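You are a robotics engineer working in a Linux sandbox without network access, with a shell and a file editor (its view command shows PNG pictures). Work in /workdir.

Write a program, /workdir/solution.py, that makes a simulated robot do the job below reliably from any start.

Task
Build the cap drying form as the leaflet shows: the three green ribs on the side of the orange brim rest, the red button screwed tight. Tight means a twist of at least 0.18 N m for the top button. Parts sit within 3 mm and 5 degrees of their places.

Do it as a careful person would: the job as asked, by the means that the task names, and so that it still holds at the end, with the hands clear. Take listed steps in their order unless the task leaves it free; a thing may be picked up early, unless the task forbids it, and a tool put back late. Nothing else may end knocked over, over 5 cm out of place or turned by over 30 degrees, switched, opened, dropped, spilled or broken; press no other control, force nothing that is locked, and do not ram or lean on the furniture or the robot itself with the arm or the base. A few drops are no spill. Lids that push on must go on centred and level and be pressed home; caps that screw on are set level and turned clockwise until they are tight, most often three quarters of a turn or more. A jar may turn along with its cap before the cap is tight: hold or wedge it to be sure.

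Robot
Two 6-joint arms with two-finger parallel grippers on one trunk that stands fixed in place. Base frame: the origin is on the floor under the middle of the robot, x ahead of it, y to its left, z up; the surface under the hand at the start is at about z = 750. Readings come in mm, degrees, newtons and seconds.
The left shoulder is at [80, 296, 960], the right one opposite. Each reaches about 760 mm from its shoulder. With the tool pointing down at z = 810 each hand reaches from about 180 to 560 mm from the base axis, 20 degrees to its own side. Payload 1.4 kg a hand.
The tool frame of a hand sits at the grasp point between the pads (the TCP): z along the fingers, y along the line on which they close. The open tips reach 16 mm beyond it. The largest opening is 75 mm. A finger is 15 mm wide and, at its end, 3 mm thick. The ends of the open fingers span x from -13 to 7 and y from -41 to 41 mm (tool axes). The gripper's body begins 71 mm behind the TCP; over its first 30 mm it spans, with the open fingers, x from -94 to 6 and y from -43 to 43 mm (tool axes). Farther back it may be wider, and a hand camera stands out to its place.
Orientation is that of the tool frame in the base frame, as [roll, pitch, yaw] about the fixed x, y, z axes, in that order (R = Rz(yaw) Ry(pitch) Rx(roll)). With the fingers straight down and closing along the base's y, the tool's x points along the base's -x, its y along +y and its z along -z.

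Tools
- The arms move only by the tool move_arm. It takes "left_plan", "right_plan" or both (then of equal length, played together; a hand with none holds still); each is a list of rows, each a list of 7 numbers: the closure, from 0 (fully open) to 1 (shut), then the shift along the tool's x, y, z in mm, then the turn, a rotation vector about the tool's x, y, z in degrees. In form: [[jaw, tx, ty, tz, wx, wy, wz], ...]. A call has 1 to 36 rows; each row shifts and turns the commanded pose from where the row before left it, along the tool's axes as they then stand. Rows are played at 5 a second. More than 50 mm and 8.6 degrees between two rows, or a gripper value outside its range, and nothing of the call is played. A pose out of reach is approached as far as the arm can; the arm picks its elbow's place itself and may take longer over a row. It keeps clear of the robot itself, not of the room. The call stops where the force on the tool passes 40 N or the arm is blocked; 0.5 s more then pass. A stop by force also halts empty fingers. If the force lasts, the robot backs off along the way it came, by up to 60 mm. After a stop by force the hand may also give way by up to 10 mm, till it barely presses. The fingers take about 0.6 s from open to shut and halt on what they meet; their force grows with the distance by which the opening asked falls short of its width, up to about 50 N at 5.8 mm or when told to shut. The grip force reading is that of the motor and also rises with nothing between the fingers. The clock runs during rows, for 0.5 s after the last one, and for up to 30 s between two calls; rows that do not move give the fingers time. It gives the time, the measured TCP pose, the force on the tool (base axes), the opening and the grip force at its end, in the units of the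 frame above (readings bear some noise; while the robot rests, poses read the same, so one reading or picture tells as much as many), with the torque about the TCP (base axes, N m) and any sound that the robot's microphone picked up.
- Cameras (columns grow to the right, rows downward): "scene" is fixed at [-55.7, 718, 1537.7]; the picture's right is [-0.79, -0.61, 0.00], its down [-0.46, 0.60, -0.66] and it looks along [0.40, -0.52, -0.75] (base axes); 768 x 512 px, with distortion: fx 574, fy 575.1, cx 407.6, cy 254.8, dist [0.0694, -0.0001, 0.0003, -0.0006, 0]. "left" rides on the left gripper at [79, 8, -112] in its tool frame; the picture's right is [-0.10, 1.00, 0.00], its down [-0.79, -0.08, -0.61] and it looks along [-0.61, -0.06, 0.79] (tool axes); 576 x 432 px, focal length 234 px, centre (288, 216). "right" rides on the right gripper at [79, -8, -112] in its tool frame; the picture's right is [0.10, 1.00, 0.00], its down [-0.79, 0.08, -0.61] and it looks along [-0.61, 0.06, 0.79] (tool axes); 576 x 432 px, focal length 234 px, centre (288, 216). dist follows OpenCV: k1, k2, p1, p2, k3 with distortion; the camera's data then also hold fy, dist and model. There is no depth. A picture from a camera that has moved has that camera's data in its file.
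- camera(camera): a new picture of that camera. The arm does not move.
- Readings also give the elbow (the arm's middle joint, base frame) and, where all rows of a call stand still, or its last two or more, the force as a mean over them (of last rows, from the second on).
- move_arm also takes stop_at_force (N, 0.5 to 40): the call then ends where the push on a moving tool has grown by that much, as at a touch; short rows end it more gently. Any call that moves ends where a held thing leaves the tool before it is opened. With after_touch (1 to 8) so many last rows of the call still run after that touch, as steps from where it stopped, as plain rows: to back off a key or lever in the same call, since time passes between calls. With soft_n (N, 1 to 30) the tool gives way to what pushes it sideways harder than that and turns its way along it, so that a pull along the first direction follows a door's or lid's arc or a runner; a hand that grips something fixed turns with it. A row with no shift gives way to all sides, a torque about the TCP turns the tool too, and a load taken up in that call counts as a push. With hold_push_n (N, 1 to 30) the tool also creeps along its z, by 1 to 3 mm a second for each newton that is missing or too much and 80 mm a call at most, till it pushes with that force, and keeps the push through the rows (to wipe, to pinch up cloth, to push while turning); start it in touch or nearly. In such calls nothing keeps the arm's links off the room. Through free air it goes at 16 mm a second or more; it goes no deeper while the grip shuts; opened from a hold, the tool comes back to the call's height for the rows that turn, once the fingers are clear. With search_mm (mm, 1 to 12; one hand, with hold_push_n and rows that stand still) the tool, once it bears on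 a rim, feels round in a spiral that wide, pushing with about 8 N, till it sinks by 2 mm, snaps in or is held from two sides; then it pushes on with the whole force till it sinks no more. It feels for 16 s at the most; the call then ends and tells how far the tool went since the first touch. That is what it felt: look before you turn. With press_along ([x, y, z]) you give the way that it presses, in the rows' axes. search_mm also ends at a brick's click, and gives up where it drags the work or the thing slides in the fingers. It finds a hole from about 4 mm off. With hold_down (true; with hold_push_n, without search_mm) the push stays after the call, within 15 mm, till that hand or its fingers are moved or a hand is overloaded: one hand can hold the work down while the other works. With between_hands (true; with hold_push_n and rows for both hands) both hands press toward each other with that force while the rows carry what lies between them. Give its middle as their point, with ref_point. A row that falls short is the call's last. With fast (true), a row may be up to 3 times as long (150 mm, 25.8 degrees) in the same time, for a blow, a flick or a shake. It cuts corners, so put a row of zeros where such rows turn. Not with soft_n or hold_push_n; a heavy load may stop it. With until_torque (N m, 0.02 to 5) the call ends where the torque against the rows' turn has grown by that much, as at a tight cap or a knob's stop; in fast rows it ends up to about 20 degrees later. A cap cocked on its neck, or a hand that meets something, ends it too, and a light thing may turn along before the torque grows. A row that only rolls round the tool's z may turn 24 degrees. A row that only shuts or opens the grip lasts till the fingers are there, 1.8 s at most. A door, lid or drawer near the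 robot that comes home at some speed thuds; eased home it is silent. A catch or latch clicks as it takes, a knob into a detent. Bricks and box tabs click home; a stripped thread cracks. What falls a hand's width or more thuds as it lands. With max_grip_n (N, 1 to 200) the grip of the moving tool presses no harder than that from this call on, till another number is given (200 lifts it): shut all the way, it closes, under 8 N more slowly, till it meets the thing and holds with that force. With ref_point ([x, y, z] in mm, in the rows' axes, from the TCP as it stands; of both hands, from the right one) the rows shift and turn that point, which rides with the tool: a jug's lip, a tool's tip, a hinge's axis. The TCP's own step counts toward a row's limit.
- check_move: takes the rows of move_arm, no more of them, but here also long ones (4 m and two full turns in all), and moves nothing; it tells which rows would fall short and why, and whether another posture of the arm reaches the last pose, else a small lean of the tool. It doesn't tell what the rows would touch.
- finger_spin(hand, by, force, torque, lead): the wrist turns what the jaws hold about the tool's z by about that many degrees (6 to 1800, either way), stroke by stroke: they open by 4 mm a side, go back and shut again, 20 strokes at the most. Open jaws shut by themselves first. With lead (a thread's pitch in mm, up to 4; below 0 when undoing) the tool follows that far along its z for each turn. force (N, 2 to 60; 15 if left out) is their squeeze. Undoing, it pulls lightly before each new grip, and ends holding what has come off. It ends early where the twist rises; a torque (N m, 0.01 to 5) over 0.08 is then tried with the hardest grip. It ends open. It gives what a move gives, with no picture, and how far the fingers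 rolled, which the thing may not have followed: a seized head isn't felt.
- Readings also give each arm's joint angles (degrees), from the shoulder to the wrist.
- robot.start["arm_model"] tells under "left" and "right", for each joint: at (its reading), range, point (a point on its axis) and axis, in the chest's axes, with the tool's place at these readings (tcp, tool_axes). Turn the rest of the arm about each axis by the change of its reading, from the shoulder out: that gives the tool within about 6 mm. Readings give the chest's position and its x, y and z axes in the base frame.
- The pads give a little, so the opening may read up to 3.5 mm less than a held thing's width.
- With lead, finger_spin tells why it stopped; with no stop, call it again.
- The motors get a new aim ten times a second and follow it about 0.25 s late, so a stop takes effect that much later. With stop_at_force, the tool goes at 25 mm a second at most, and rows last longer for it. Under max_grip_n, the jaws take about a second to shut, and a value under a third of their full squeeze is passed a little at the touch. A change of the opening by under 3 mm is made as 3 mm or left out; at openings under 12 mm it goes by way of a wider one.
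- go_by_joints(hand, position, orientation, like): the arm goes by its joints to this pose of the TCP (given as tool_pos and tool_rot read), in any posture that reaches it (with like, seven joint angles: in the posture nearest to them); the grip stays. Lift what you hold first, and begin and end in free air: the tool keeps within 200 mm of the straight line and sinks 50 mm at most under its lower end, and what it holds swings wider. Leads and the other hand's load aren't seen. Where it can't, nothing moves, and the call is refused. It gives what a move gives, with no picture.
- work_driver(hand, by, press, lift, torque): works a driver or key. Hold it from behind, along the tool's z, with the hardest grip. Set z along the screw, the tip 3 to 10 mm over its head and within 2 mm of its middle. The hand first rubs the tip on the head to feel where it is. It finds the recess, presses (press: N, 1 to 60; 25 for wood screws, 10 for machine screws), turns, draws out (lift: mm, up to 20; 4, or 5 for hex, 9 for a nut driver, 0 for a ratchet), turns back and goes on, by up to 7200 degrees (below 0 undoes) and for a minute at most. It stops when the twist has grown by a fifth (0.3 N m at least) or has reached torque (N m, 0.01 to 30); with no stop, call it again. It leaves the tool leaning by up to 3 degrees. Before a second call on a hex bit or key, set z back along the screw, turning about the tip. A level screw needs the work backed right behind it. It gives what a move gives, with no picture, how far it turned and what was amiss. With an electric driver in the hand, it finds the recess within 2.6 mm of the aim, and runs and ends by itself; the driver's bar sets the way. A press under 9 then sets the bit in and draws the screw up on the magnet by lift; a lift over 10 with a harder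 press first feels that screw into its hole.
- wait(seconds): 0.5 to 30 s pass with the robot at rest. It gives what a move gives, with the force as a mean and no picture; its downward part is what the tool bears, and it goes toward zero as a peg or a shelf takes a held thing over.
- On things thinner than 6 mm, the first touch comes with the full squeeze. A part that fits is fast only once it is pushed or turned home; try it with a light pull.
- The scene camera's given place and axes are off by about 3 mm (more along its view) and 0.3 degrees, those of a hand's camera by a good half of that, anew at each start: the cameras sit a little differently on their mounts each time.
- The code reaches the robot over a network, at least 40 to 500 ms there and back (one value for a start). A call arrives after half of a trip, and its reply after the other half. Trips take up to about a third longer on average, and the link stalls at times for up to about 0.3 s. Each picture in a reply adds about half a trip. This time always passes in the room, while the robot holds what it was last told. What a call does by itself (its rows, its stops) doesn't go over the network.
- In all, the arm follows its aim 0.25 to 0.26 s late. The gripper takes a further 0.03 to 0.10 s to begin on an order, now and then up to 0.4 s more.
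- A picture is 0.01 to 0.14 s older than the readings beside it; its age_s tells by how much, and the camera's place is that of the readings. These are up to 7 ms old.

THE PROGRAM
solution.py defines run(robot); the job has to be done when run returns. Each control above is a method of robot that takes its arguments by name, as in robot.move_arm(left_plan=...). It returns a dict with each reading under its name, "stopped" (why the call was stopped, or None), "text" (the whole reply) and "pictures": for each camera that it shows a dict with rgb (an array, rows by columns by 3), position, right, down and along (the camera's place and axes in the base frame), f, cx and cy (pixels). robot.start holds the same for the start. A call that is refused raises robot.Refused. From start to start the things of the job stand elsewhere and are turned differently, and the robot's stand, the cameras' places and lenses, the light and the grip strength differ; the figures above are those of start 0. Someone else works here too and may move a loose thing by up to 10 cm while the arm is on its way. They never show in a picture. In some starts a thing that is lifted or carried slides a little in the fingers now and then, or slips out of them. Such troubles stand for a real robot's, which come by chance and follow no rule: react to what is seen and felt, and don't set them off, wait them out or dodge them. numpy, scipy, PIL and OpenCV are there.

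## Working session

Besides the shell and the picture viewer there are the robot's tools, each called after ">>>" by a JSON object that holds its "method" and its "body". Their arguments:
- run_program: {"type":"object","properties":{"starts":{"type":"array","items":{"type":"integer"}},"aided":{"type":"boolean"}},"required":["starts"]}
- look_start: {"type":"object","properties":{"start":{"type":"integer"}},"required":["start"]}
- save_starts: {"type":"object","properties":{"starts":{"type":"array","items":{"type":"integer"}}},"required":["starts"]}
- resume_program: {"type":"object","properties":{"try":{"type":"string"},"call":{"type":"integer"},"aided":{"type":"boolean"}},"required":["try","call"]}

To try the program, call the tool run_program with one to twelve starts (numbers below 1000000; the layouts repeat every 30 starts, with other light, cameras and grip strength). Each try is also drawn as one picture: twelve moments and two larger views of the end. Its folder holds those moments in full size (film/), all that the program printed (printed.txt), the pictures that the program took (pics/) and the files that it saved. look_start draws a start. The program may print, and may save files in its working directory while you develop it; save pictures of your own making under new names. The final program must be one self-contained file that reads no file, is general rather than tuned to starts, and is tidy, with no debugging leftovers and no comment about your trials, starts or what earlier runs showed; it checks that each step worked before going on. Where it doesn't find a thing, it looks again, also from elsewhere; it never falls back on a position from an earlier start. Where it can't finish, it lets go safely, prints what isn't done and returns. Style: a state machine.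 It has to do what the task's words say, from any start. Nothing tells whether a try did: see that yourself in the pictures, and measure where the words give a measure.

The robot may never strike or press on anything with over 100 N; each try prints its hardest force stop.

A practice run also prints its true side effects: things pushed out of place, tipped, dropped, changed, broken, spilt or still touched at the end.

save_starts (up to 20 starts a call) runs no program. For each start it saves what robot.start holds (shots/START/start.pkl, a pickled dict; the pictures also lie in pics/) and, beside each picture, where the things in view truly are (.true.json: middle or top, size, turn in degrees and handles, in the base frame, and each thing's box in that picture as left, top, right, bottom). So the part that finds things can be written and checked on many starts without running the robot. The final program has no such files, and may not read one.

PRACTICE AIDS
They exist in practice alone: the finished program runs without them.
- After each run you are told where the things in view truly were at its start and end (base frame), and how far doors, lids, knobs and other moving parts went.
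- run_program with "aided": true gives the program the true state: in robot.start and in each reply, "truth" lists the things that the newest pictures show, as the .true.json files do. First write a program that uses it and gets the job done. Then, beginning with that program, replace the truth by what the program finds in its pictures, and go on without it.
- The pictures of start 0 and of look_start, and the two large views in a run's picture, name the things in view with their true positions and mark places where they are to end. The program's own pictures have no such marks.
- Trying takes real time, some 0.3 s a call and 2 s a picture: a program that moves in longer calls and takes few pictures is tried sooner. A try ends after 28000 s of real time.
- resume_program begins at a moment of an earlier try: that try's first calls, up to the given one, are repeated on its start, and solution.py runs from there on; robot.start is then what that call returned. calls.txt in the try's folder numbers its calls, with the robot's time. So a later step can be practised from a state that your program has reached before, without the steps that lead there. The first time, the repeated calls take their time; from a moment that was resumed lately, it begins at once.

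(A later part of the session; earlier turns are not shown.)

```bash
cd /workdir; cat src/55_eyes.py src/57_fallen.py
```

```text
# ---------------------------------------------------------------- looking and finding

FAIR_FIT, GOOD_FIT, SURE_FIT = 0.42, 0.5, 0.68
DULL_PAINTS = ('slate', 'black', 'white')
WORK_AREA = np.array([[150, -450], [820, 760]])
TABLE_POINTS = at_height(grid(420, 20) * [0.45, 1] + [440, 130], TABLE_Z)
SQUARE_TURNS = np.arange(0, 90, 3)
PERIOD = {'foot': 90, 'sleeve': 0, 'collar': 0, 'disc': 0, 'button': 0, 'plate': 90}


def turns(name, step):
    """Turns about a thing's z that give all the ways in which it can look different."""
    return [rz(angle) for angle in np.arange(0, PERIOD.get(kind(name), 360) or 1, step)]


def resting_poses(name, anyhow):
    """Poses in which a thing may lie at the origin, and the doubt that goes with them: as it is laid out, or anyhow."""
    level = name in ('board', 'foot')
    poses = [tr(0, 0, TABLE_Z if level else BOARD_Z) @ T for T in turns(name, 15 if name == 'foot' else 8)]
    if level or not anyhow:
        return poses, np.add(sideways(name, 30, 6), [0, 0, 1, 0.25, 0.25, 0])
    poses = [tr(0, 0, -4) @ T for T in poses]
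    if not PERIOD.get(name, 360):
        radius, _, height = shape_of(name).points.max(0)
        poses += [tr(0, 0, BOARD_Z) @ rz(angle) @ rx(25) for angle in range(0, 360, 45)]
        poses += [poses[0] @ tr(0, 0, radius) @ rz(angle) @ rx(90) for angle in range(0, 360, 12)]
        poses += [poses[0] @ tr(0, 0, height) @ rx(180)] * (name == 'button')
    return poses, np.add(sideways(name, 30, 6), [0, 0, 5, 4, 4, 0])


def sideways(name, shift, turn_):
    """Doubt about a thing that may have slid and turned on what it rests on."""
    return [shift, shift, 0, 0, 0, turn_ if PERIOD.get(kind(name), 360) else 0]


def good(fit):
    return fit is not None and fit.score >= (GOOD_FIT if fit.surprise > 2.5 else FAIR_FIT)


def merit(fit):
    return fit.score - 0.005 * fit.surprise ** 2 if fit else 0.0


def distinct(poses, count):
    """The first few of these poses that clearly differ."""
    kept = []
    for T in poses:
        if len(kept) < count and all(np.abs(to_vec(inv(T) @ other)).max() > 7 for other in kept):
            kept.append(T)
    return kept


class Eyes:
    def __init__(self, robot, world):
        self.robot, self.world = robot, world
        self.table_samples, self.votes = collections.defaultdict(list), {}

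    def picture(self, camera, data=None):
        picture = Picture(camera, data or self.robot.camera(camera=camera)['pictures'][camera])
        samples = self.table_samples[camera]
        if sum(map(len, samples)) < 3000:
            samples.append(self.table_in(picture))
        colours = np.vstack(samples)
        picture.balance(np.median(colours if len(colours) else picture.raw.reshape(-1, 3), 0))
        return picture

    def table_in(self, picture):
        """Colours of the bare table: the bluer, middling bright part of what is seen at its level."""
        C = self.world.camera(picture)[0]
        X = apply(inv(C), TABLE_POINTS)
        pixels = picture.project(X)
        shown = (X[:, 2] > 50) & picture.inside(pixels, 30)
        shown[shown] = visible(picture, C, TABLE_POINTS[shown], self.world.occluders())
        if shown.sum() < 40:
            return np.zeros((0, 3))
        colours = picture.sample(picture.raw, pixels[shown][:, None])[:, 0]
        tones = tone(colours / 90)
        middle = np.median(tones[:, 0])
        blueness = np.where(np.abs(tones[:, 0] - middle) < 0.5, tones[:, 2] - tones[:, 1], -9)
        return colours[blueness > np.percentile(blueness, 85) - 0.12]

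    def update(self, picture, names):
        """Fits the named things to the picture. Returns the fits; None for what is hidden."""
        return [self.track(picture, name) for name in names]

    def track(self, picture, name):
        """Fits a thing to the picture, also if the camera is off or the thing has slid on the table or in the jaws."""
        world, holder = self.world, self.world.holder(name)
        fit, cause = world.fit(picture, name), None
        slid = (name, [4, 0, 4, 0, 8, 0], world.pose(holder)) if holder in SIDE else (holder, sideways(holder, 9, 4))
        for doubt in [(picture.name + ' drift', 2 * DRIFT_SPREAD)] * (holder != picture.name) + [slid]:
            if fit and (fit.score < 0.55 or fit.surprise > 3.5):
                twin = world.twin()
                twin.loosen(*doubt)
                other = twin.fit(picture, name)
                if merit(other) >= max(SURE_FIT, merit(fit) + 0.03):
                    fit, cause = other, doubt
        if cause:
            world.loosen(*cause)
        if good(fit):
            world.accept(fit)
        elif fit and not self.mostly_seen(picture, name, fit):
            return None
        return fit

    def mostly_seen(self, picture, name, fit):
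        world = self.world
        return fit.count >= max(0.5 * len(self.own_edges(picture, name, world.shape[name], world.pose(name)).index), 18)

    def own_edges(self, picture, name, shape, T, others=()):
        """The edges of a shape at the pose T that neither it nor the others hide."""
        own = [(name, T, solid, -0.4) for solid in shape.solids]
        return self.world.edges(shape, T, picture, self.world.camera(picture)[0], own + list(others))

    def reconsider(self, picture, name, changes, spread):
        """Tries other poses of a thing, and keeps the best if it is clearly seen."""
        merits = []
        for change in changes:
            twin = self.world.twin()
            twin.rebase(name, twin.parent[name], change)
            twin.loosen(name, spread)
            merits.append(merit(twin.fit(picture, name)))
        best = int(np.argmax(merits))
        if merits[best] >= (SURE_FIT if best else GOOD_FIT):
            self.world.rebase(name, self.world.parent[name], changes[best])
            self.world.loosen(name, spread)

    def tell_turn(self, picture, name):
        """Gathers evidence on how the square part of the foot or the plate is turned. Returns whether that has
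        changed the belief."""
        world, support = self.world, []
        T, others = world.pose(name), [body for body in world.occluders() if body[0] != name]
        for angle in SQUARE_TURNS:
            edges = self.own_edges(picture, name, SQUARE_PARTS[name], T @ rz(angle - yaw(T)), others)
            offset, quality = picture.measure(edges, np.zeros(2), 1.0) if len(edges.index) > 4 else np.zeros((2, 0))
            support.append((np.minimum(quality / 0.25, 1) * np.exp(-2 * offset ** 2) - 0.35).sum())
        self.votes[name] = self.votes.get(name, 0) + np.array(support)
        changes = np.array([0, 45] if name == 'plate' else range(-42, 46, 3))
        change = changes[np.interp(yaw(T) + changes, SQUARE_TURNS, self.votes[name], period=90).argmax()]
        if abs(change) > 6:
            world.rebase(name, world.parent[name], rz(change))
            world.loosen(name, sideways(name, 0.5, 1 if name == 'plate' else 4))
        return abs(change) > 6

    def seeds(self, picture, C, shape, height):
        """Places on the table where the picture shows about the right amount of the shape's paints."""
        corners = np.vstack([solid.corners for solid in shape.solids])
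        size = math.sqrt(np.ptp(corners[:, 0]) * np.ptp(corners[:, 1]))
        paints = [paint for paint in np.unique(shape.paint) if PAINTS[paint] != 'metal']
        found = []
        for pixel, area in picture.blobs(paints, 3 if size < 80 else 15):
            point = picture.on_level(C, pixel, height)
            share = area / (size * picture.focal[0] / np.linalg.norm(point - C[:3, 3])) ** 2
            if 0.06 < share < 4 and self.in_work_area(point):
                found.append((abs(math.log(share / 0.8)), point))
        return [point for _, point in sorted(found, key=lambda seed: seed[0])[:4]]

    def in_work_area(self, point):
        if not ((point[:2] > WORK_AREA[0]) & (point[:2] < WORK_AREA[1])).all():
            return False
        return 'board' not in self.world.parent or all(
            solid.distance(apply(inv(self.world.pose('board')), [point]))[0] > -10 for solid in KEEP_OUT)

    def search(self, picture, name, rests, spread, shape=None):
        """Looks for a thing anywhere in the picture, lying in one of these poses but for a shift along the table.
        Returns the fit if it is found."""
        world, shape = self.world, shape or shape_of(name)
        world.forget(name)
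        C, others = world.camera(picture)[0], world.occluders()
        middle = shape.middle
        height, shifts = apply(rests[0], middle)[2], grid(24, 3.0)

        def guesses(seeds, poses):
            found = []
            for seed, rest in itertools.product(seeds, poses):
                edges = self.own_edges(picture, name, shape, tr(*(seed - apply(rest, middle))[:2], 0) @ rest)
                if len(edges.index) >= MIN_EDGE_POINTS:
                    scores = picture.rate_shifts(edges, 0, shifts, 2.5)
                    pixel = picture.project(apply(inv(C), seed)) + shifts[scores.argmax()]
                    point = picture.on_level(C, pixel, height)
                    if picture.inside(pixel, 25) and self.in_work_area(point) and all(
                            solid.distance(apply(inv(F), [point]))[0] > 0 for _, F, solid, _ in others):
                        found.append((scores.max(), point, tr(*(point - apply(rest, middle))[:2], 0) @ rest))
            return sorted(found, key=lambda guess: -guess[0])

        seeds = self.seeds(picture, C, shape, height)
        if PAINTS[shape.paint[0]] in DULL_PAINTS:
            pixels = grid(400, 44) + picture.centre
            points = picture.on_level(C, pixels[picture.inside(pixels, 20)], height)
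            points = [point for point in points[visible(picture, C, points, others)] if self.in_work_area(point)]
            seeds += [point for _, point, _ in guesses(points, rests[::len(rests) // 3 + 1])[:4]]
        fits = []
        for T in distinct((T for _, _, T in guesses(seeds, rests)), 6):
            world.put(name, T, spread, shape=shape)
            fit = world.fit(picture, name, near=True)
            if fit and fit.count > 0.55 * len(self.own_edges(picture, name, shape, T).index):
                fits.append((fit, T))
        world.forget(name)
        fit, T = max(fits, key=lambda entry: merit(entry[0]), default=(None, None))
        if fit is None or fit.score < SURE_FIT:
            return None
        world.put(name, T, spread, shape=shape)
        world.accept(fit)
        self.votes.pop(name, None)
        return fit



# ---------------------------------------------------------------- finding a rib that has fallen and may lie in any way

FALL_REACH, SURE_VIEWS = 220, 0.61


class View:
    """A picture in which a rib is looked for, with what was believed when it was taken."""

    def __init__(self, world, picture, name):
        self.world, self.picture, self.camera = world.twin(), picture, world.camera(picture)[0]
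        bodies = world.occluders() + [('leaflet', world.pose('board'), KEEP_OUT[0], 0)]
        points = picture.on_level(self.camera, np.indices(picture.size).T.reshape(-1, 2), TABLE_Z)
        bare = visible(picture, self.camera, points, [body for body in bodies if body[0] != 'board'])
        alone = visible(picture, self.camera, points, [(*body[:3], 2.5) for body in bodies if kind(body[0]) in (kind(name), 'leaflet')])
        shown = cv2.erode(picture.mask(PAINTS.index(kind(name))), None).ravel()
        evidence = shown * alone - (1 - shown) * np.maximum(bare, 0.15)
        self.evidence = cv2.GaussianBlur(np.float32(evidence).reshape(picture.size[::-1]), (0, 0), 1.5)

    def support(self, points):
        """1 for points where the rib's paint shows and nothing known explains it, -1 where it surely isn't."""
        pixels = self.picture.project(apply(inv(self.camera), points))
        return self.picture.sample(self.evidence, pixels) * self.picture.inside(pixels)


def silhouette_poses(views, name, place):
    """The poses of a rib near a place, the likeliest first, that fill the patches of its paint in these views."""
    random, middle = np.random.default_rng(0), shape_of(name).middle
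    body = grid(130, 5)
    body = apply(ry(25) @ UPRIGHT, np.c_[body, np.resize([-3, 3], len(body))])
    body = body[np.min([solid.distance(body) for solid in shape_of(name).solids], 0) < 0.5] - middle

    def rate(turns_, centres):
        R = turns_.as_matrix()
        points = body @ R.transpose(0, 2, 1) + centres[:, None]
        scores = -0.02 * (TABLE_Z - points[..., 2].min(1)).clip(0)
        for view in views:
            sight = (view.camera[:3, 3] - centres) / np.linalg.norm(view.camera[:3, 3] - np.r_[place[:2], TABLE_Z])
            area = (0.1 + np.abs((R[:, :, 1] * normalised(sight)).sum(1))) / (sight * sight).sum(1)
            scores += area * view.support(points).mean(1)
        return scores

    spots = np.array([at_height(grid(FALL_REACH, 8) + place[:2], TABLE_Z + up) for up in range(3, 150, 6)])
    spots = spots.reshape(-1, 3)[np.argsort(-sum(view.support(spots) for view in views).ravel())[:300]]
    turns_, centres = Rotation.random(9000, random), np.resize(spots, (9000, 3))
    best = np.argsort(-rate(turns_, centres))[:120]
    for step in np.geomspace(12, 0.7, 24):
        parents = np.repeat(best, 16)
        change = random.normal(0, step, (len(parents), 6)) * (np.arange(len(parents)) % 16 > 0)[:, None]
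        turns_, centres = Rotation.from_rotvec(1.5 * change[:, 3:], True) * turns_[parents], centres[parents] + change[:, :3] / 2
        scores = rate(turns_, centres)
        best = scores.reshape(-1, 16).argmax(1) + 16 * np.arange(len(best))
    return distinct((from_vec(np.r_[centres[k], turns_[k].as_rotvec(True)]) @ tr(-middle)
                     for k in sorted(best, key=lambda k: -scores[k]) if scores[k] > max(0.8 * scores.max(), 0.1)), 10)


def fit_views(views, name, T):
    """Fits a rib to one view after the other. Returns how well it fits them, its pose and the doubt about that."""
    cover, fits = None, []
    for view in views:
        twin = view.world.twin()
        twin.put(name, T, np.zeros(6))
        block = twin.block[name]
        if cover is None:
            twin.loosen(name, [4, 4, 4, 5, 5, 5], tr(apply(T, shape_of(name).middle)))
        else:
            twin.P[block, block] = cover
        fit = twin.fit(view.picture, name, near=True)
        if good(fit):
            twin.accept(fit)
        fits += [fit] if fit else []
        T, cover = twin.pose(name), twin.P[block, block]
    return sum(merit(fit) * fit.count for fit in fits) / (10 + sum(fit.count for fit in fits)), T, np.sqrt(np.diag(cover))
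```

```bash
cd /workdir; cat src/65_plans.py src/66_rescue.py
```

```text
# ---------------------------------------------------------------- choosing hands and grasps

GRIP_WIDTH = {'foot': 12.0, 'sleeve': 27.8, 'brim': 29.4, 'collar': 32.0, 'plate': 29.2, 'green': 5.9, 'yellow': 5.9,
              'disc': 51.8, 'button': 27.6}
TIP_FLOOR = {'sleeve': 20.0, 'brim': 3.7, 'plate': PLATE_THICKNESS}
SLOTS = [tr(0, 0, PLATE_THICKNESS) @ rz(45 * k) for k in range(8)]
RIB_WAYS_IN = [tr(14, 0, 36), tr(8, 0, 22)]
MOVE_COST, CROWDING_COST, NO_WAY = 12.0, 15.0, 1000.0
GENTLE_FALLS = (70.0, 85.0)
TILTS, MORE_TILTS = [12, 20, 28, 36, 42, 48, 54, 62], [-32, -24, -16, -8, 0, 4, 8, 16, 24, 32]
# Places for setting a part down, in the rib board's frame: on the table on either side of it, on it, and on the plate board.
BOARD_PITCH = 470
PARKING_SPOTS = [spot for ranges in (((-132, -165, -200, -250, -300), (-60, -30, 0, 30, 60, 120), [0]),
                                     ((150, 190), (-130, -80), [0]), ((-60, 0, 60), (-60, 0, 60, 120), [8]),
                                     ((-410, -470, -530), (-100, -70), [8])) for spot in itertools.product(*ranges)]

# grasp: the tool in the part's frame; seat: the part's place on its parent; way_in: where it is brought to first,
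# from the seat; lift: how far over the seat it has to be let go; slot: a rib's slot.
Move = collections.namedtuple('Move', 'cost name hand grasp parent seat way_in lift slot', defaults=(0, None))
Grip = collections.namedtuple('Grip', 'cost hand grasp')


def cheapest(moves):
    return min((move for move in moves if move and move.cost < math.inf), key=lambda move: move.cost, default=None)


def wide_open(name):
    return min(GRIP_WIDTH[kind(name)] + (22 if is_rib(name) else 30), MAX_OPENING)


def rise(name):
    """How far over its grasp the open hand waits."""
    return 42 if is_rib(name) else 38


def grasps(name, thorough=False):
    """(cost, tool pose in the part's frame), leaving out those that a turn of the part's own symmetry gives."""
    if is_rib(name):
        return [(abs(tilt - 10) / 30 + z / 12 - 5, tool([x, 0, z], azimuth, tilt))
                for azimuth in (0, 180) for tilt in range(-20, 41, 10) for x, z in ((56, 60), (50, 74))]
    return [(up / 10, tool([-4 - min(tilt, 0) / 4, 0, TIP_FLOOR.get(name, 0) + 2.5 + up + unit(abs(tilt)) @ [16, 7, 0]], 0, tilt))
            for tilt in TILTS + MORE_TILTS * thorough for up in ((0, 11) if name == 'sleeve' else (0,))]


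def symmetries(name, step=20):
    return [rz(angle) for angle in range(0, 360, 360 if is_rib(name) else 90 if name in ('brim', 'plate') else step)]


def contortion(q):
    """How awkward a posture is; infinite near the ends of the arm's range."""
    margin = joint_margin(q)
    if margin < 5 or q[2] < 33 or abs(q[4] - 90) > 70:
        return math.inf
    return 10 / margin + 15 / (q[2] - 26) + ((q[4] - 90) / 60) ** 2


def strain(room, T, need=3.5):
    """How awkward a tool pose is for the arm; infinite if it can't be taken with this much room to spare."""
    if joint_margin(ik(room.hand, T)) < -4:
        return math.inf
    q = room.world.reading_for(room.hand, T)
    gap = room.gap(q, 25) if contortion(q) < math.inf else 0
    return math.inf if gap < need else 3 * need / gap + contortion(q)


def total_strain(room, poses):
    total = 0.0
    for T, need in poses:
        total += strain(room, T, need)
        if total == math.inf:
            break
    return total


def pick_strain(room, name, T, need=8):
    return total_strain(room, [(tr(0, 0, 3) @ T, min(need, 3.5)), (tr(0, 0, rise(name)) @ T, need)])


def empty_room(world, hand, width, ignore=()):
    """The room round an empty hand while the other one is out of the way."""
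    return Room(world, hand, ignore=(OTHER[hand], *ignore), width=width, load=[])


def lowest_lift(room, T, top):
    """How near to the tool pose T the hand can come down along the post."""
    lift = top
    while lift > 0 and strain(room, tr(0, 0, max(lift - 7, 0) + 3) @ T) < math.inf:
        lift = max(lift - 7, 0)
    return lift


def grip_key(name, hand, grasp):
    return name, hand, round(lean(grasp @ FLIP)), round(grasp[2, 3] / 10)


def grips(world, name, failed, thorough=False):
    """The ways to take a part where it lies, dearer for each time they have failed; or the way it is held."""
    source, found, (step, need) = world.pose(name), [], (10, 2) if thorough else (20, 8)
    if world.parent[name] in SIDE:
        return [Grip(0.0, world.parent[name], inv(source) @ world.pose(world.parent[name]))]
    for hand in SIDE:
        room = empty_room(world, hand, wide_open(name))
        for cost, grasp in grasps(name, thorough):
            cost += 4 * failed[grip_key(name, hand, grasp)]
            found.append(cheapest(Grip(cost + pick_strain(room, name, source @ S @ grasp, need), hand, S @ grasp)
                                  for S in symmetries(name, step)))
    return [grip for grip in found if grip]


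@functools.lru_cache(maxsize=None)
def body_of(name):
    return np.vstack([cloud_of(solid, 10) for solid in shape_of(name).solids])


def plan_stacking(world, name, ways, fall):
    """The best of these ways to bring a part onto the post, to be let go no higher than fall over its seat; or None."""
    foot, height, moves = world.pose('foot'), SEAT_HEIGHT[name], []
    around = empty_room(world, 'left', 0, [name] + [part for part in world.parent if world.holder(part) == 'foot'])
    rooms = {hand: empty_room(world, hand, GRIP_WIDTH[name], [name]) for hand in SIDE}
    way_in, entry = STUD_TOP + 18 - height, max(SHOULDER - height, 0)
    for (cost, hand, grasp), S in itertools.product(ways, symmetries(name)):
        seat = tr(0, 0, height) @ S
        T = foot @ seat @ grasp
        more = total_strain(rooms[hand], [(tr(0, 0, way_in) @ T, 8), (tr(0, 0, entry + 3) @ T, 3.5)])
        if more < math.inf and around.points_gap(apply(foot @ seat, body_of(name))) > 10:
            moves.append(Move(cost + more, name, hand, grasp, 'foot', seat, tr(0, 0, way_in), entry))
    best = None
    for move in sorted(moves, key=lambda move: move.cost):
        if best is None or move.cost < best.cost:
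            lift = lowest_lift(rooms[move.hand], foot @ move.seat @ move.grasp, move.lift)
            if lift <= fall and (best is None or move.cost + lift / 12 < best.cost):
                best = move._replace(cost=move.cost + lift / 12, lift=lift)
    return best


def gentle_falls(world, name):
    """Limits on the part's slide down the post that some grasp could keep to."""
    ways = [Grip(0.0, hand, grasp) for hand in SIDE for _, grasp in grasps(name)[::-1]]
    return [fall for fall in GENTLE_FALLS if any(plan_stacking(world, name, [way], fall) for way in ways)]


def plan_parking(world, name, ways, fall=None):
    """The best of these ways to set a part down on a free spot; with fall, one from which it can be stacked."""
    board, places = world.pose('board'), []
    around = empty_room(world, 'left', 0, [name, 'left'])
    around.floor = 0
    around.keep_above(BOARD_Z)
    for spot, S in itertools.product(PARKING_SPOTS, turns(name, 45)):
        points = apply(tr(spot) @ S, body_of(name))
        x, y = points[:, 0], points[:, 1]
        if spot[2]:
            level = abs(wrap(x.mean(), BOARD_PITCH)) < 70 and abs(y.mean()) < 125
        else:
            level = np.abs(wrap(x, BOARD_PITCH)).min() > 112 and y.min() > -170
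        if level and around.points_gap(apply(board, points)) > 25:
            places.append(tr(spot) @ S)
    rooms = {hand: empty_room(world, hand, wide_open(name), [name]) for hand in SIDE}
    spins = symmetries(name)[::2] if not PERIOD.get(name, 360) else [np.eye(4)]
    for place in sorted(places, key=lambda place: np.linalg.norm((board @ place)[:2, 3] - [440, 150])):
        move = cheapest(Move(cost + pick_strain(rooms[hand], name, board @ place @ S @ grasp), name, hand, grasp, 'board',
                             place @ S, tr(0, 0, rise(name))) for cost, hand, grasp in ways for S in spins)
        if move:
            twin = world.twin()
            twin.put(name, board @ move.seat, np.zeros(6))
            if fall is None or plan_stacking(twin, name, grips(twin, name, collections.Counter()), fall):
                return move
    return None


def resting_place(world, hand):
    """A pose in which a hand holds its load just over a free spot, if possible leaning as it does now; or None."""
    room, spots = Room(world, hand), apply(world.pose('board'), PARKING_SPOTS)
    for leaning, spot, turn_ in itertools.product((world.pose(hand), tool([0, 0, 0], 0, 30)), spots, range(0, 360, 30)):
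        T = rz(turn_) @ leaning
        T = tr(*(spot - T[:3, 3])[:2], BOARD_Z + 5 - apply(T, room.cloud)[:, 2].min()) @ T
        if strain(room, T) < math.inf:
            return T
    return None


class RibPlanner:
    """Which rib goes into which slot, and how. A slot that no grasp reaches directly is served by way of others."""

    def __init__(self, world, name, failed, moving=()):
        self.world, self.name, self.failed, self.moving, self.grasps = world, name, failed, moving, grasps(name)
        self.open_rooms = {hand: empty_room(world, hand, wide_open(name)) for hand in SIDE}
        if world.parent[name] in SIDE:
            self.grasps.append((0.0, grips(world, name, failed)[0].grasp))

    def picks(self, name, slot=None):
        """The cost of taking a rib where it is, or of taking one out of an empty slot later, for each hand and grasp."""
        world = self.world
        if world.parent.get(name) in SIDE:
            return np.array([[math.inf] * (len(self.grasps) - 1) + [0 if hand == world.parent[name] else math.inf] for hand in SIDE])
        T = world.pose(name) if name else world.pose('plate') @ SLOTS[slot]
        return np.array([[cost + pick_strain(self.open_rooms[hand], self.name, T @ grasp) + 4 * self.failed[grip_key(name, hand, grasp)]
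                          for cost, grasp in self.grasps] for hand in SIDE])

    def places(self, slot, ignore, filled=()):
        """The cost of setting a rib into a slot, with these others filled too, for each hand, grasp and way in."""
        plate = self.world.pose('plate')
        costs = []
        for hand in SIDE:
            room = empty_room(self.world, hand, 16, [ignore, *self.moving])
            room.add([(plate @ SLOTS[k], SHAPES['green'].solids[0]) for k in filled if k != slot])
            for _, grasp in self.grasps:
                seated = strain(room, plate @ SLOTS[slot] @ grasp)
                costs.append([seated + (seated < math.inf and strain(room, plate @ SLOTS[slot] @ way @ grasp, 6) + 2 * k)
                              for k, way in enumerate(RIB_WAYS_IN)])
        return np.reshape(costs, (len(SIDE), len(self.grasps), -1))

    def move(self, name, picks, slot, places):
        costs = picks[..., None] + places
        hand, grasp, way = np.unravel_index(costs.argmin(), costs.shape)
        return Move(costs.min(), name, list(SIDE)[hand], self.grasps[grasp][1], 'plate', SLOTS[slot], RIB_WAYS_IN[way],
                    slot=slot)

    def next_move(self, ribs, targets, slots):
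        """The next move of the best way to fill the target slots with these ribs, the hardest first; or None.
        Ways may lead through the slots given, each with the like rib that is in it and may move on, or with None."""
        nodes = [(name, None) for name in ribs] + [(name, slot) for slot, name in slots.items()]
        places = {slot: np.minimum(self.places(slot, name, targets), self.places(slot, name) + CROWDING_COST)
                  for slot, name in slots.items()}
        moves = [[self.move(node[0], picks, slot, places[slot]) for slot in slots]
                 for node, picks in zip(nodes, itertools.starmap(self.picks, nodes))]
        graph = np.c_[np.full((len(nodes), len(ribs)), math.inf), [[move.cost + MOVE_COST for move in row] for row in moves]]
        lengths, before = dijkstra(graph, indices=range(len(ribs)), return_predecessors=True)
        ends = [nodes.index((None, slot)) for slot in targets]
        costs = np.minimum(lengths[:, ends], NO_WAY)
        for i, j in sorted(zip(*linear_sum_assignment(costs)), key=lambda pair: -costs[pair]):
            if costs[i, j] < NO_WAY:
                node = ends[j]
                while not nodes[before[i, node]][0]:
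                    node = before[i, node]
                return moves[before[i, node]][node - len(ribs)]
        return None


FOOT_PULL, FOOT_DRAG = 11.0, 4.0  # newtons: upward, so that the foot slides without tipping, and along the way


def work_spot(world):
    """Where the foot should stand: between the boards, and so near that the hands reach all round the form."""
    spot = apply(world.pose('board'), [-235, -125, 0])
    spot[0] = max(spot[0], 300, arm_base('left')[0] + math.sqrt(max(320 ** 2 - (spot[1] - arm_base('left')[1]) ** 2, 0)))
    return np.r_[spot[:2], TABLE_Z]


def plan_drag(world, hands=SIDE, square=False):
    """The best way to draw the foot to the work spot by its post; or None.
    With square, the jaws go onto the post's faces as they are believed to be turned."""
    foot, spot, options = world.pose('foot'), work_spot(world), []
    stack = [part for part in world.parent if world.holder(part) == 'foot']
    around = empty_room(world, 'left', 0, stack + ['left'])
    riders = [apply(inv(foot) @ world.pose(part), body_of(part)) for part in stack if part != 'foot']
    goals = [goal for goal in (tr(spot) @ rz(bearing('left', spot) + turn_) for turn_ in range(0, 360, 90))
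             if all(around.points_gap(apply(blend(foot, goal, share), points)) > 10 for points in riders for share in (0.5, 1))]
    for hand in hands:
        room, moved = empty_room(world, hand, 45, ['foot']), empty_room(world, hand, 45, stack)
        ahead = bearing(hand, foot[:3, 3]) - yaw(foot)
        azimuths = range(0, 360, 90) if square else [ahead + turn_ for turn_ in (-20, 0, 20)]
        for azimuth, tilt in itertools.product(azimuths, (35, 45, 55)):
            grasp = rz(azimuth) @ tool([1, 0, STUD_TOP - 48 / unit(tilt)[0]], 0, tilt)
            cost = total_strain(room, [(foot @ grasp, 10), (foot @ grasp @ tr(0, 0, -60), 15)]) + (hand == 'right')
            for goal in goals if cost < math.inf else []:
                more = total_strain(moved, [(tr(0, 0, 40) @ T @ grasp, 15) for T in (foot, goal)] + [(goal @ grasp, 15)])
                options.append(Move(cost + more + abs(wrap(yaw(goal) - yaw(foot))) / 20, 'foot', hand, grasp, None, goal, None))
    return cheapest(options)


# ---------------------------------------------------------------- taking up what has fallen over

RIB_SLANT = math.degrees(math.atan2(22.5, 65.9))
# Lines along which the jaws can close on a rib's edges: middle (x, z), slant and length.
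EDGE_LINES = {'green': (54.0, 47.2, RIB_SLANT, 57.4), 'yellow': (55.0, 36.5, RIB_SLANT, 52.2), 'tab': (TAB_MIDDLE, -9.5, 0, 30.0)}
END_FOR_END = {name: tr(0, 0, height) @ rx(180) for name, height in (('sleeve', 49.5), ('collar', 15.5), ('disc', 9.6))}
MEETING_POINTS = [(330, -40, 1030), (390, 20, 1090), (420, -100, 1000), (310, 40, 1130)]
APPROACH, SPARE_OPENING, DETOUR_COST = 45.0, 18.0, 100.0


def has_fallen(world, name):
    return world.parent[name] is None and (is_rib(name) or lean(world.pose(name)) > 30)


def by_edges(name, grasp):
    return is_rib(name) and abs(grasp[1, 1]) < 0.5


def grip_width(name, grasp):
    if by_edges(name, grasp):
        return EDGE_LINES['tab' if grasp[2, 3] < 10 else kind(name)][3]
    return GRIP_WIDTH[kind(name)]


def face_grasps(name):
    """Grasps of a rib's faces from all round its outline."""
    solid, steps = shape_of(name).solids[0], np.arange(70)
    for azimuth, tilt, aside in itertools.product((0, 180), range(0, 360, 15), (-18, 0, 18)):
        T = tool([52, 0, 42], azimuth, tilt) @ tr(aside, 0, 0)
        depth = (solid.distance(T[:3, 3] - np.outer(steps, T[:3, 2])) < 0).sum()
        yield abs(aside) / 18, T @ tr(0, 0, 12 - depth)


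def edge_grasps(name):
    """Grasps of a rib's edges from either side, with the fingertips level with its far face or beyond that."""
    for line, aside in ((kind(name), 0), (kind(name), 7), (kind(name), -12), ('tab', 0)):
        x, z, slant, _ = EDGE_LINES[line]
        for side, turn_, tilt, beyond in itertools.product((90, -90), (90, -90), range(-45, 61, 15), (2.5, 7)):
            frame = tr(x, 0, z) @ ry(-slant) @ tr(0, 0, aside) @ rx(side) @ rz(turn_)
            point = [1 - 16 * unit(tilt)[1], 0, unit(abs(tilt)) @ [16, 7 if tilt > 0 else 5, 0] - beyond]
            yield 2 + abs(aside) / 14 + 3 * (line == 'tab') + (1 + abs(tilt) / 15) * 2.5 / beyond, frame @ tool(point, 0, tilt)


def any_grasps(name):
    """(cost, tool pose in the part's frame) for a part that may lie in any way."""
    if is_rib(name):
        return [*face_grasps(name), *edge_grasps(name)]
    heights = shape_of(name).middle[2] + np.array([0, -13, 13] if name == 'sleeve' else [0])
    return [(7 / beyond, tool([0, 0, height], azimuth, tilt) @ tr(0, 0, beyond - 16)) for height, azimuth, tilt, beyond
            in itertools.product(heights, range(0, 360, 90 if name in ('brim', 'plate') else 10), range(0, 360, 15), (7, 3))]


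def approach_strain(room, name, pose, grasp, need):
    """How awkward it is to come to a grasp along the fingers."""
    room.equip(min(grip_width(name, grasp) + SPARE_OPENING, MAX_OPENING))
    T = pose @ grasp
    return total_strain(room, [(T @ tr(0, 0, -back), least) for back, least in ((3, need), (20, need), (APPROACH, 2 * need))])


def onward_grips(world, name, slots):
    """The usual grips of a part, each with the cost of bringing the part on with it. Slots come with their own costs."""
    if is_rib(name):
        planner = RibPlanner(world, name, collections.Counter())
        costs = np.min([planner.places(slot, name).min(2) + cost for slot, cost in slots.items()], 0)
        return ([Grip(cost + more, hand, grasp) for hand, row in zip(SIDE, costs) for (cost, grasp), more in zip(grasps(name), row)
                 if more < math.inf]
                + [Grip(DETOUR_COST + grasp[2, 3], hand, grasp) for hand in SIDE for _, grasp in face_grasps(name) if grasp[2, 3] < 22])
    found = []
    for hand, (cost, grasp) in itertools.product(SIDE, grasps(name)):
        move = plan_stacking(world, name, [Grip(cost, hand, grasp)], math.inf)
        found += [Grip(move.cost if move else DETOUR_COST, hand, end @ S @ grasp) for S in symmetries(name, 45)
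                  for end in (np.eye(4), END_FOR_END.get(name, np.eye(4)))]
    return found


def hands_apart(name, giver, taker):
    """How far a hand that takes a part over keeps from the one that holds it."""
    solids = hand_solids(taker.hand, grip_width(name, taker.grasp) + SPARE_OPENING)
    points = apply(inv(giver.grasp) @ taker.grasp, np.vstack([apply(T, cloud_of(solid, 10)) for T, solid in solids]))
    return min(solid.distance(apply(inv(T), points)).min() for T, solid in hand_solids(giver.hand, grip_width(name, giver.grasp)))


def plan_handover(world, name, giver, onward, failed):
    """The best way for the other hand to take over a part that is held with the grip giver; or None.
    The move's seat is where the part is held out."""
    hand, side, options = OTHER[giver.hand], SIDE[giver.hand], []
    offers = [tool(point, -side * azimuth, tilt) @ rz(roll) for point, azimuth, tilt, roll
              in itertools.product(MEETING_POINTS, (0, 30, 60, 90), (0, 25, 50, 75, 100), range(-90, 91, 30))]
    offers = [(cost, T @ inv(giver.grasp)) for T in offers for cost in [contortion(ik(giver.hand, T))] if cost < 3]
    takers = sorted((grip for grip in onward if grip.hand == hand), key=lambda grip: grip.cost)
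    apart = ((grip, hands_apart(name, giver, grip)) for grip in takers)
    for grip, gap in itertools.islice(((grip, gap) for grip, gap in apart if gap > 8), 24):
        cost = grip.cost + 100 / gap + 4 * failed[grip_key(name, hand, grip.grasp)]
        options += sorted((Move(cost + more + 2 * contortion(ik(hand, pose @ grip.grasp)), name, hand, grip.grasp, None, pose, None)
                           for more, pose in offers), key=lambda move: move.cost)[:6]
    for move in sorted((move for move in options if move.cost < math.inf), key=lambda move: move.cost):
        twin, T = world.twin(), move.seat @ giver.grasp
        twin.put(name, world.pose(giver.hand) @ inv(giver.grasp), np.zeros(6), giver.hand)
        twin.width[giver.hand] = grip_width(name, giver.grasp)
        if total_strain(Room(twin, giver.hand, [hand]), [(T, 25), (T @ tr(0, 0, -APPROACH), 20)]) < math.inf:
            twin.turn_joints(giver.hand, twin.reading_for(giver.hand, T))
            if approach_strain(Room(twin, hand, load=[]), name, move.seat, move.grasp, 5) < math.inf:
                return move
    return None


def plan_rescue(world, name, onward, failed):
    """The best way to take up a part that has fallen over, such that the other hand can take it over; or None."""
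    pose, found = world.pose(name), []
    for hand in SIDE:
        room = empty_room(world, hand, 0)
        found += [Grip(cost + 4 * failed[grip_key(name, hand, grasp)] + approach_strain(room, name, pose, grasp, 2), hand, grasp)
                  for cost, grasp in any_grasps(name)
                  if (pose @ grasp)[2, 2] < -0.3 and joint_margin(ik(hand, pose @ grasp)) > 0]
    moves = []
    for hand in SIDE:
        for grip in sorted((grip for grip in found if grip.hand == hand and grip.cost < math.inf), key=lambda grip: grip.cost)[:6]:
            after = plan_handover(world, name, grip, onward, failed)
            moves.append(after and Move(grip.cost + after.cost / 10, name, hand, grip.grasp, None, None, None))
    return cheapest(moves)
```

```bash
cd /workdir; cat src/22_parts.py; cat exp/tail.py; cat exp/x6.py; cat exp/t30.py exp/t31.py; cat exp/ld.py
```

```text
# ---------------------------------------------------------------- the kit

# Lowest tone, highest tone and softness of each paint, relative to the table's colour; and how far (pixels)
# its outline seems to lie outside the true one.
PAINT_TABLE = {
    'wood': ([-0.8, 0.07, -0.52], [0.25, 0.25, -0.22], [0.25, 0.05, 0.06], -0.18),
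    'slate': ([-1.3, -0.17, -0.09], [-0.42, -0.04, 0.06], [0.1, 0.04, 0.05], -0.18),
    'metal': ([-9, -9, -9], [9, 9, 9], [1, 1, 1], -0.18),
    'black': ([-3, -0.12, -0.2], [-0.9, 0.1, 0.05], [0.15, 0.08, 0.1], -0.18),
    'orange': ([-1.3, 0.4, -1.5], [0.2, 0.85, -0.5], [0.3, 0.07, 0.1], -0.18),
    'blue': ([-1.5, -0.7, 0.2], [0.1, -0.15, 0.7], [0.3, 0.08, 0.06], -0.18),
    'white': ([0.18, -0.07, -0.17], [1.5, 0.04, -0.03], [0.07, 0.04, 0.04], 0.0),
    'green': ([-1.7, -0.8, -0.8], [0.0, -0.22, -0.25], [0.3, 0.06, 0.08], -0.18),
    'yellow': ([-1.5, 0.0, -1.9], [0.2, 0.24, -0.72], [0.3, 0.06, 0.1], 0.0),
    'red': ([-1.5, 0.7, -0.35], [0.1, 1.5, 0.1], [0.3, 0.12, 0.08], -0.18)}
PAINTS = list(PAINT_TABLE)
PAINT_RANGE = np.array([entry[:3] for entry in PAINT_TABLE.values()])
PAINT_BIAS = np.array([entry[3] for entry in PAINT_TABLE.values()])

TABLE_Z, BOARD_Z = 750.0, 758.0
SHOULDER, STUD_TOP = 209.2, 227.2
PLATE_THICKNESS, TAB_LENGTH, TAB_MIDDLE = 12.0, 11.5, 66.0
UPRIGHT = rx(90)

# Height of each stacked part's underside over the table.
SEAT_HEIGHT = {'sleeve': 16.0, 'brim': 66.0, 'collar': 88.0, 'plate': 104.0, 'disc': SHOULDER,
               'button': SHOULDER + 10}
RIBS = ['green 1', 'green 2', 'green 3', 'yellow 1', 'yellow 2', 'yellow 3', 'yellow 4', 'yellow 5']
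HOLDERS = [tr((-50 if k < 4 else 50) - 52.5, 45 * (k % 4) - 142.5, 21) for k in range(8)]


def eased(side, corner):
    a, b = side / 2, side / 2 - corner
    return np.array([[a, -b], [a, b], [b, a], [-b, a], [-a, b], [-a, -b], [-b, -a], [b, -a]])


def foot_shape():
    shape = Shape().lathe([(75, 1.8), (75, 12.7), (72, 16)], 'slate', n=96, creases=False, step=5)
    shape.prism(eased(12, 0.2), 16, SHOULDER, 'metal', use=[1], creases=False)
    shape.lathe([(3.8, SHOULDER), (3.8, STUD_TOP - 2), (2.8, STUD_TOP)], 'metal', n=24, use=[2], creases=False)
    shape.solid(rod(73, 0, 15.5, 24)).solid(box(-5.7, 5.7, -5.7, 5.7, 16, SHOULDER))
    return shape.solid(rod(3.5, SHOULDER, STUD_TOP - 0.5, 8))


def ring_shape(radius, height, bore, paint):
    shape = Shape().lathe([(radius, 0), (radius, height)], paint, creases=False).solid(rod(radius, 0, height))
    return shape.lathe([(bore, 0), (bore, height)], paint, n=20, hole=True, sides=False, creases=False)


def button_shape():
    return Shape().lathe([(13.8, 0), (13.8, 14.3), (9.1, 17.5)], 'red', creases=False).solid(rod(13.3, 0, 15.5))


def hub_shape():
    shape = Shape().prism(square(12.3), 0, 36, 'white', hole=True, sides=False, use=[1])
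    shape.prism(eased(29.2, 0.8), PLATE_THICKNESS, 36, 'white', use=[1], creases=False)
    return shape.solid(box(-14.3, 14.3, -14.3, 14.3, PLATE_THICKNESS, 36))


def post_shape():
    return Shape().prism(square(12), 16, SHOULDER, 'metal', use=[1]).solid(box(-5.7, 5.7, -5.7, 5.7, 16, SHOULDER))


def plate_shape():
    shape = Shape().lathe([(89, 0), (89, PLATE_THICKNESS)], 'white', n=120, step=5, creases=False)
    for k in range(8):
        shape.prism(rectangle(50.2, 81.8, -3.12, 3.12), 0, PLATE_THICKNESS, 'white', place=rz(45 * k), hole=True,
                    sides=False, use=[1])
    return shape.solid(rod(89, 0, PLATE_THICKNESS, 32)).include(hub_shape(), np.eye(4))


def brim_shape():
    blade = np.array([[14, -13.7], [125.1, -55.9], [138.4, -55.9], [138.4, 55.9], [125.1, 55.9], [14, 13.7]])
    across = np.linspace(1, -1, 13)
    lip, on_edge = np.vstack([[[-55.9, 0], [55.9, 0]], np.c_[55.9 * across, 32.3 - 16.4 * across ** 2]]), rz(90) @ UPRIGHT
    shape = Shape().prism(eased(29.4, 0.8), 0, 21.6, 'orange', creases=False)
    shape.prism(square(12.3), 0, 21.6, 'orange', hole=True, sides=False, use=[1])
    shape.prism(blade, 0, 3.7, 'orange', creases=False, step=4)
    shape.prism(lip, 132.7, 138.4, 'orange', place=on_edge, creases=False, step=4)
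    shape.solid(box(-14.7, 14.7, -14.7, 14.7, 0, 21.6)).solid(slab(blade, 0, 3.7))
    return shape.solid(apply(on_edge, slab(lip, 132.7, 138.4)))


def rib_shape(paint, fullness):
    rays = circle(1, 60)[:16].clip(0)
    arc = rays / (rays ** fullness).sum(1)[:, None] ** (1 / fullness) * [69.6, 92.5] + [17.4, 0]
    profile = np.vstack([arc, [[17.4, 65.9], [39.9, 0]]])
    tab = rectangle(TAB_MIDDLE - 15, TAB_MIDDLE + 15, -TAB_LENGTH, 0)
    shape = Shape().prism(profile, -2.95, 2.95, paint, place=UPRIGHT, creases=False)
    shape.prism(tab, -2.8, 2.8, paint, place=UPRIGHT, creases=False)
    return shape.solid(apply(UPRIGHT, slab(profile, -2.95, 2.95))).solid(apply(UPRIGHT, slab(tab + [0, 0.5], -2.7, 2.7)))


def board_shape():
    outline = rectangle(-99.7, 99.7, -162.3, 162.3)
    shape = Shape().prism(outline, 0, 8, 'wood', creases=False, step=8).solid(slab(outline, 0, 8))
    for holder in HOLDERS:
        shape.solid(apply(holder, box(TAB_MIDDLE - 29, TAB_MIDDLE + 27, -8, 8, -13, 0)))
    return shape


SHAPES = {'foot': foot_shape(), 'sleeve': ring_shape(13.9, 49.5, 9.6, 'black'), 'brim': brim_shape(),
          'collar': ring_shape(16, 15.5, 9.4, 'blue'), 'plate': plate_shape(), 'green': rib_shape('green', 2.98),
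          'yellow': rib_shape('yellow', 2.19), 'disc': ring_shape(25.9, 9.6, 4.7, 'white'), 'button': button_shape(),
          'board': board_shape()}
SQUARE_PARTS = {'foot': post_shape(), 'plate': hub_shape()}


def kind(name):
    return name.split()[0]


def is_rib(name):
    return kind(name) in ('green', 'yellow')


def shape_of(name):
    return SHAPES[kind(name)]


# ======================= development tail
import os, pickle, sys, time, traceback
np.set_printoptions(precision=2, suppress=True, linewidth=200)
cv2.setNumThreads(1)
class Proxy:
    def __init__(s, robot, n=0): s._r, s.n, s.clock, s.start, s.Refused, s.truth = robot, n, 0, robot.start, robot.Refused, None
    def __getattr__(s, k):
        f = getattr(s._r, k)
        def g(**a):
            try: r = f(**a)
            except s.Refused as e: log('REFUSED', k, e); raise
            s.n += 1; s.clock = r.get('clock', s.clock); s.truth = r.get('truth', s.truth)
            t = r['text']
            if k not in ('camera', 'move_arm') or r.get('stopped') or any(w in t for w in ('sound', 'heard', 'thud', 'click', 'crack', 'reach')) :
                log('  TEXT', k, r.get('stopped'), ' | '.join(l for l in t.split('\n') if not l.startswith(('left_', 'right_', 'chest', 'clock')))[:400])
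            return r
        return g
LOG = open('log.txt', 'w'); MOVES = open('moves.pkl', 'wb'); R = None; J = None
def log(*a): print(f'{R.n:4d} {R.clock:5.0f}', *a, file=LOG, flush=True)
def rel():
    m, w = J.move, J.world
    if not m or m.parent not in w.parent or m.name not in w.parent or np.abs(J.offset()[:2]).max() > 30: return ''
    return f" rel{J.offset()}"
def who():
    f, out = sys._getframe(2), []
    while f and len(out) < 2:
        if f.f_code.co_name in ('g', 'run'): break
        if f.f_code.co_name not in ('guide', 'send', 'follow', 'travel_to', 'look', 'relax', '<lambda>'): out.append(f.f_code.co_name)
        f = f.f_back
    return '<'.join(out)
_send = Arm.send
def send(s, aims, **o):
    a0, q0, aims = s.aim.copy(), s.joints.copy(), list(aims)
    r = _send(s, aims, **o)
    pickle.dump(dict(n=R.n, hand=s.hand, who=who(), a0=a0, q0=q0, aims=np.array(aims), q=s.joints, stop=r, F=s.reply[s.hand + '_force'], M=s.reply[s.hand + '_torque'], held=[n for n in s.world.parent if s.world.parent[n] == s.hand], w=s.world.width[s.hand]), MOVES); MOVES.flush()
    log(f"{s.hand[0]} {who()} n{len(aims)} tcp{s.pose[:3, 3].round(0)} lag{s.aim - s.joints - s.bias} F{np.array(s.reply[s.hand + '_force'])} w{s.world.width[s.hand]}" + (f' M{s.twist}' if 'tighten' in who() else '') + rel(), r or '')
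    return r
Arm.send = send
def overlay(w, pic, names):
    raw = pic.raw; im = np.clip(255 * (raw / np.percentile(raw, 99.5)) ** 0.75, 0, 255).astype(np.uint8); f = 2
    im = cv2.resize(im, None, fx=f, fy=f, interpolation=cv2.INTER_CUBIC); C = w.camera(pic)[0]; oc = w.occluders()
    for n in names:
        if n not in w.parent: continue
        e = w.edges(w.shape[n], w.pose(n), pic, C, oc)
        if len(e.index) == 0: continue
        off, q = pic.measure(e, np.zeros(2), 1.0)
        for p, o, qq in zip(e.pixel, off, q):
            cv2.circle(im, tuple(np.int32(((p + .5) * f - .5) * 8)), 7, (0, 255, 0) if abs(o) < .8 and qq > .2 else (255, 0, 0), -1, cv2.LINE_AA, 3)
    os.makedirs('ov', exist_ok=True); cv2.imwrite(f'ov/{R.n:04d}.jpg', im[:, :, ::-1], [cv2.IMWRITE_JPEG_QUALITY, 88])
def wdump(w):
    d = {k: v for k, v in vars(w).items() if k != 'shape'}
    d['shape'] = {n: next((k for k, v in SHAPES.items() if v is sh), None) or (sh.rows.astype(np.float32), [x.corners for x in sh.solids]) for n, sh in w.shape.items()}
    return d
_update = Eyes.update
def update(s, pic, names):
    os.makedirs('w', exist_ok=True)
    pickle.dump(dict(world=wdump(s.world), names=list(names), cam=pic.name, raw=cv2.imencode('.png', np.uint8(pic.raw))[1], given=pic.given, focal=pic.focal, centre=pic.centre, dist=pic.dist,
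                     table=np.median(np.vstack(s.table_samples[pic.name] + [np.full((1, 3), 90.)]), 0), truth=R.truth), open(f'w/{R.n:04d}.pkl', 'wb'))
    fits = _update(s, pic, names); overlay(s.world, pic, names)
    log(f"see {pic.name[0]} {who()}", ' '.join(f"{n}:{f.score:.2f}/{f.surprise:.1f}/{f.count}" if f else n + ':-' for n, f in zip(names, fits)) + rel(), f"doubt {J.misfit(s.world):.2f}" if rel() else '')
    return fits
Eyes.update = update
_search = Eyes.search
def search(s, pic, name, *a, **k):
    f = _search(s, pic, name, *a, **k)
    if f: log('  found', name, f'{f.score:.2f}', s.world.pose(name)[:3, 3].round(0), round(yaw(s.world.pose(name)))); overlay(s.world, pic, list(s.world.parent))
    return f
Eyes.search = search
_fit_views = fit_views
def fit_views(views, name, T):
    r = _fit_views(views, name, T)
    if r[0] > 0.5: log('  views', len(views), f'{r[0]:.2f}', apply(r[1], [52.2, 0, 40.5]).round(0), f'nz {r[1][2, 1]:.2f}', r[2])
    return r
SKIP = ('robot', 'world', 'eyes', 'arms', 'lenses')
def plain(v): return ('Move', tuple(v)) if isinstance(v, Move) else v
def dump(job, state):
    os.makedirs('st', exist_ok=True)
    pickle.dump(dict(world=wdump(job.world), state=state, table=dict(job.eyes.table_samples), votes=job.eyes.votes, job={k: plain(v) for k, v in vars(job).items() if k not in SKIP and k not in STATES},
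                     arms={h: {k: v for k, v in vars(a).items() if k not in ('robot', 'world', 'reply')} for h, a in job.arms.items()},
                     lenses={h: {k: v for k, v in vars(p).items() if k != 'raw'} for h, p in job.lenses.items()}, reply={k: v for k, v in job.arms['left'].reply.items() if k != 'pictures'}), open(f'st/{R.n:04d}.pkl', 'wb'))
def wload(d):
    w = World.__new__(World); vars(w).update(d); w.shape = {n: SHAPES.get(k, SHAPES['board']) if isinstance(k, str) else functools.reduce(Shape.solid, k[1], Shape().extend(k[0])) for n, k in d['shape'].items()}; return w
def restore(robot, d):
    job = Job.__new__(Job); job.robot = robot; job.world = wload(d['world']); job.eyes = Eyes(robot, job.world); job.eyes.table_samples.update(d['table']); job.eyes.votes = d.get('votes', {})
    job.arms = {h: Arm(robot, job.world, h) for h in SIDE}; job.lenses = {}
    for h in SIDE:
        vars(job.arms[h]).update(d['arms'][h]); job.arms[h].reply = d['reply']; p = job.lenses[h] = Picture.__new__(Picture); vars(p).update(d['lenses'][h])
    for k, v in JOB_DEFAULTS().items(): setattr(job, k, v)
    for k, v in d['job'].items(): setattr(job, k, Move(*v[1][:9]) if isinstance(v, tuple) and v[:1] == ('Move',) else v)
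    if isinstance(job.strayed, set): job.strayed = dict.fromkeys(job.strayed)
    return job
def JOB_DEFAULTS(): return dict(seats={}, inspected=False, moves=collections.Counter())
def watch_(job, name):
    f = getattr(job, name)
    def g():
        dump(job, name); m = job.move
        log('=== STATE', name, '' if not m else f"{m.name} {m.hand} tilt{math.degrees(math.acos(-m.grasp[2, 2])):.0f} lift{m.lift:.0f} slot{m.slot} cost{m.cost:.1f}", f'cpu{time.process_time():.0f}')
        if STOP(job, name): raise SystemExit
        try: return f()
        except Trouble as e: log('TROUBLE', e); print(R.n, name + ':', e); raise
    g.__name__ = name; setattr(job, name, g)
STATES = 'begin survey take_post drag plan pick carry align insert lower release verify start_thread screw regrip tighten leave_form finish recover inspect give_up seek_rib rescue check_hold offer take_over'.split()
RESUME = None; FIRST = None
def STOP(job, name): return False
def run(robot):
    global R, J
    R = Proxy(robot, int(RESUME[-8:-4]) if RESUME else 0)
    if RESUME: d = pickle.loads(RESUME_DATA); J = restore(R, d)
    else: J = Job(R)
    for n in STATES:
        if hasattr(J, n): watch_(J, n)
    try: J.run(getattr(J, FIRST or (d['state'] if RESUME else 'begin')))
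    except SystemExit: print('stopped by dev')
    except Exception as e:
        log(traceback.format_exc()); print('EXC', repr(e)[:200])
    log('END'); print('end at call', R.n, 'clock', R.clock, f'cpu {time.process_time():.0f}')

DROPS = [([328.0, 127.0], [('green', 1)]), ([475.0, 121.0], [('sleeve', 1)]), ([441.0, 209.0], [('yellow', 2)]), ([559.0, 81.0], [('disc', 1)]), ([555.0, 190.0], [('button', 1)]), ([475.0, 261.0], [('brim', 1)]), ([481.0, 71.0], [('plate', 1)]), ([412.0, 66.0], [('collar', 1), ('green', 2)])]
CARRIES = collections.Counter(); CUT = []
_carry, _follow = Job.carry, Arm.follow
def carry(s):
    foot = next((t['centre'][:2] for t in s.robot.start.get('truth', []) if t['name'] == 'form foot'), [0, 0])
    wanted = next((v for c, v in DROPS if np.hypot(*np.subtract(c, foot)) < 2), [])
    k = kind(s.move.name); CARRIES[k] += 1
    if (k, CARRIES[k]) in wanted: CUT.append(s.move)
    return _carry(s)
def follow(s, aims):
    if CUT and CUT[0].hand == s.hand:
        m = CUT.pop(); _follow(s, list(aims)[:5]); log('DROP', m.name, s.world.pose(m.name)[:3, 3]); print('forced drop', m.name, R.n)
        s.jaws(s.world.width[s.hand] + 14); s.jaws(0); raise Trouble('forced drop')
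    return _follow(s, aims)
Job.carry, Arm.follow = carry, follow
exec(open('/workdir/exp/ld.py').read())
ims=[]
for n in (633,637,640,642,645,649,655,660):
    w,p,d=pic_at(f'runs/024_start86/w/{n:04d}.pkl')
    f=w.fit(p,'button')
    if good(f): w.accept(f)
    ims.append(cutout(w,p,'button',32,4))
im=np.vstack([np.hstack(ims[:4]),np.hstack(ims[4:])]);cv2.imwrite('v/m.png',im[:,:,::-1])
exec(open('/workdir/exp/ld.py').read())
j=job_at('runs/024_start63/st/0494.pkl');w=j.world;h='left';room=Room(w,h);T=w.pose(h)
print(T.round(2),w.joints[h],room.gap(w.joints[h]),room.tool_gap(T))
e=Room(w,h,load=[]);print('empty',e.gap(w.joints[h]))
for nm,v in (('up',[0,0,1]),('back',-T[:3,2])):
    print(nm,[ (round(room.gap(q),1) if q is not None else None) for q in (w.reading_for(h,tr(np.array(v)*d)@T) for d in range(0,200,15))])
for n in w.parent:
    if w.holder(n)!=h: print(n,round(min(s.distance(apply(inv(w.pose(n))@T,room.cloud)).min() for s in w.shape[n].solids),1),end='; ')
print()
t=time.time();print(room.path(w.joints[h],PARKED[h]) is not None,time.time()-t)
# loads src + dev tail helpers
import sys,os,json,pickle,time,glob
sys.path.insert(0,'/workdir/exp')
from mont import *
for f in sorted(glob.glob('/workdir/src/*.py')): exec(compile(open(f).read(),f,'exec'))
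_t=open('/workdir/exp/tail.py').read()
exec(_t[_t.index('def wdump'):_t.index('_update = ')]);exec(_t[_t.index('def wload'):_t.index('def watch_')])
exec(open('/workdir/exp/dev.py').read())
np.set_printoptions(precision=2,suppress=True,linewidth=200);cv2.setNumThreads(1)
class Dummy: start={}
def job_at(path):
    d=pickle.load(open(path,'rb'));return restore(Dummy,d)
def pic_at(path):
    d=pickle.load(open(path,'rb'));p=Picture.__new__(Picture);p.name=d['cam'];p.raw=np.float32(cv2.imdecode(d['raw'],1));p.size=np.array(p.raw.shape[1::-1])
    for k in('given','focal','centre','dist'): setattr(p,k,d[k])
    p.balance(d['table']);return wload(d['world']),p,d
def all_truth(s):
    out=[]
    for c in ('scene','left','right'):
        for t in json.load(open(f'/workdir/shots/{s%30}/pics/000_{c}.true.json'))['things']:
            if not any(u['name']==t['name'] and np.linalg.norm(np.subtract(u['centre'],t['centre']))<3 for u in out): out.append(t)
    return out
def moves_of(d):
    out=[]
    with open(d+'/moves.pkl','rb') as f:
        while True:
            try: out.append(pickle.load(f))
            except Exception: return out
def cutout(w,p,n,r=40,f=4,names=None):
    im=draw(w,p,names or [n],f);c=p.project(apply(inv(w.camera(p)[0])@w.pose(n),w.shape[n].points.mean(0)));x,y=np.int32(np.clip(c,r,p.size-r)*f)
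    return im[y-r*f:y+r*f,x-r*f:x+r*f]
```

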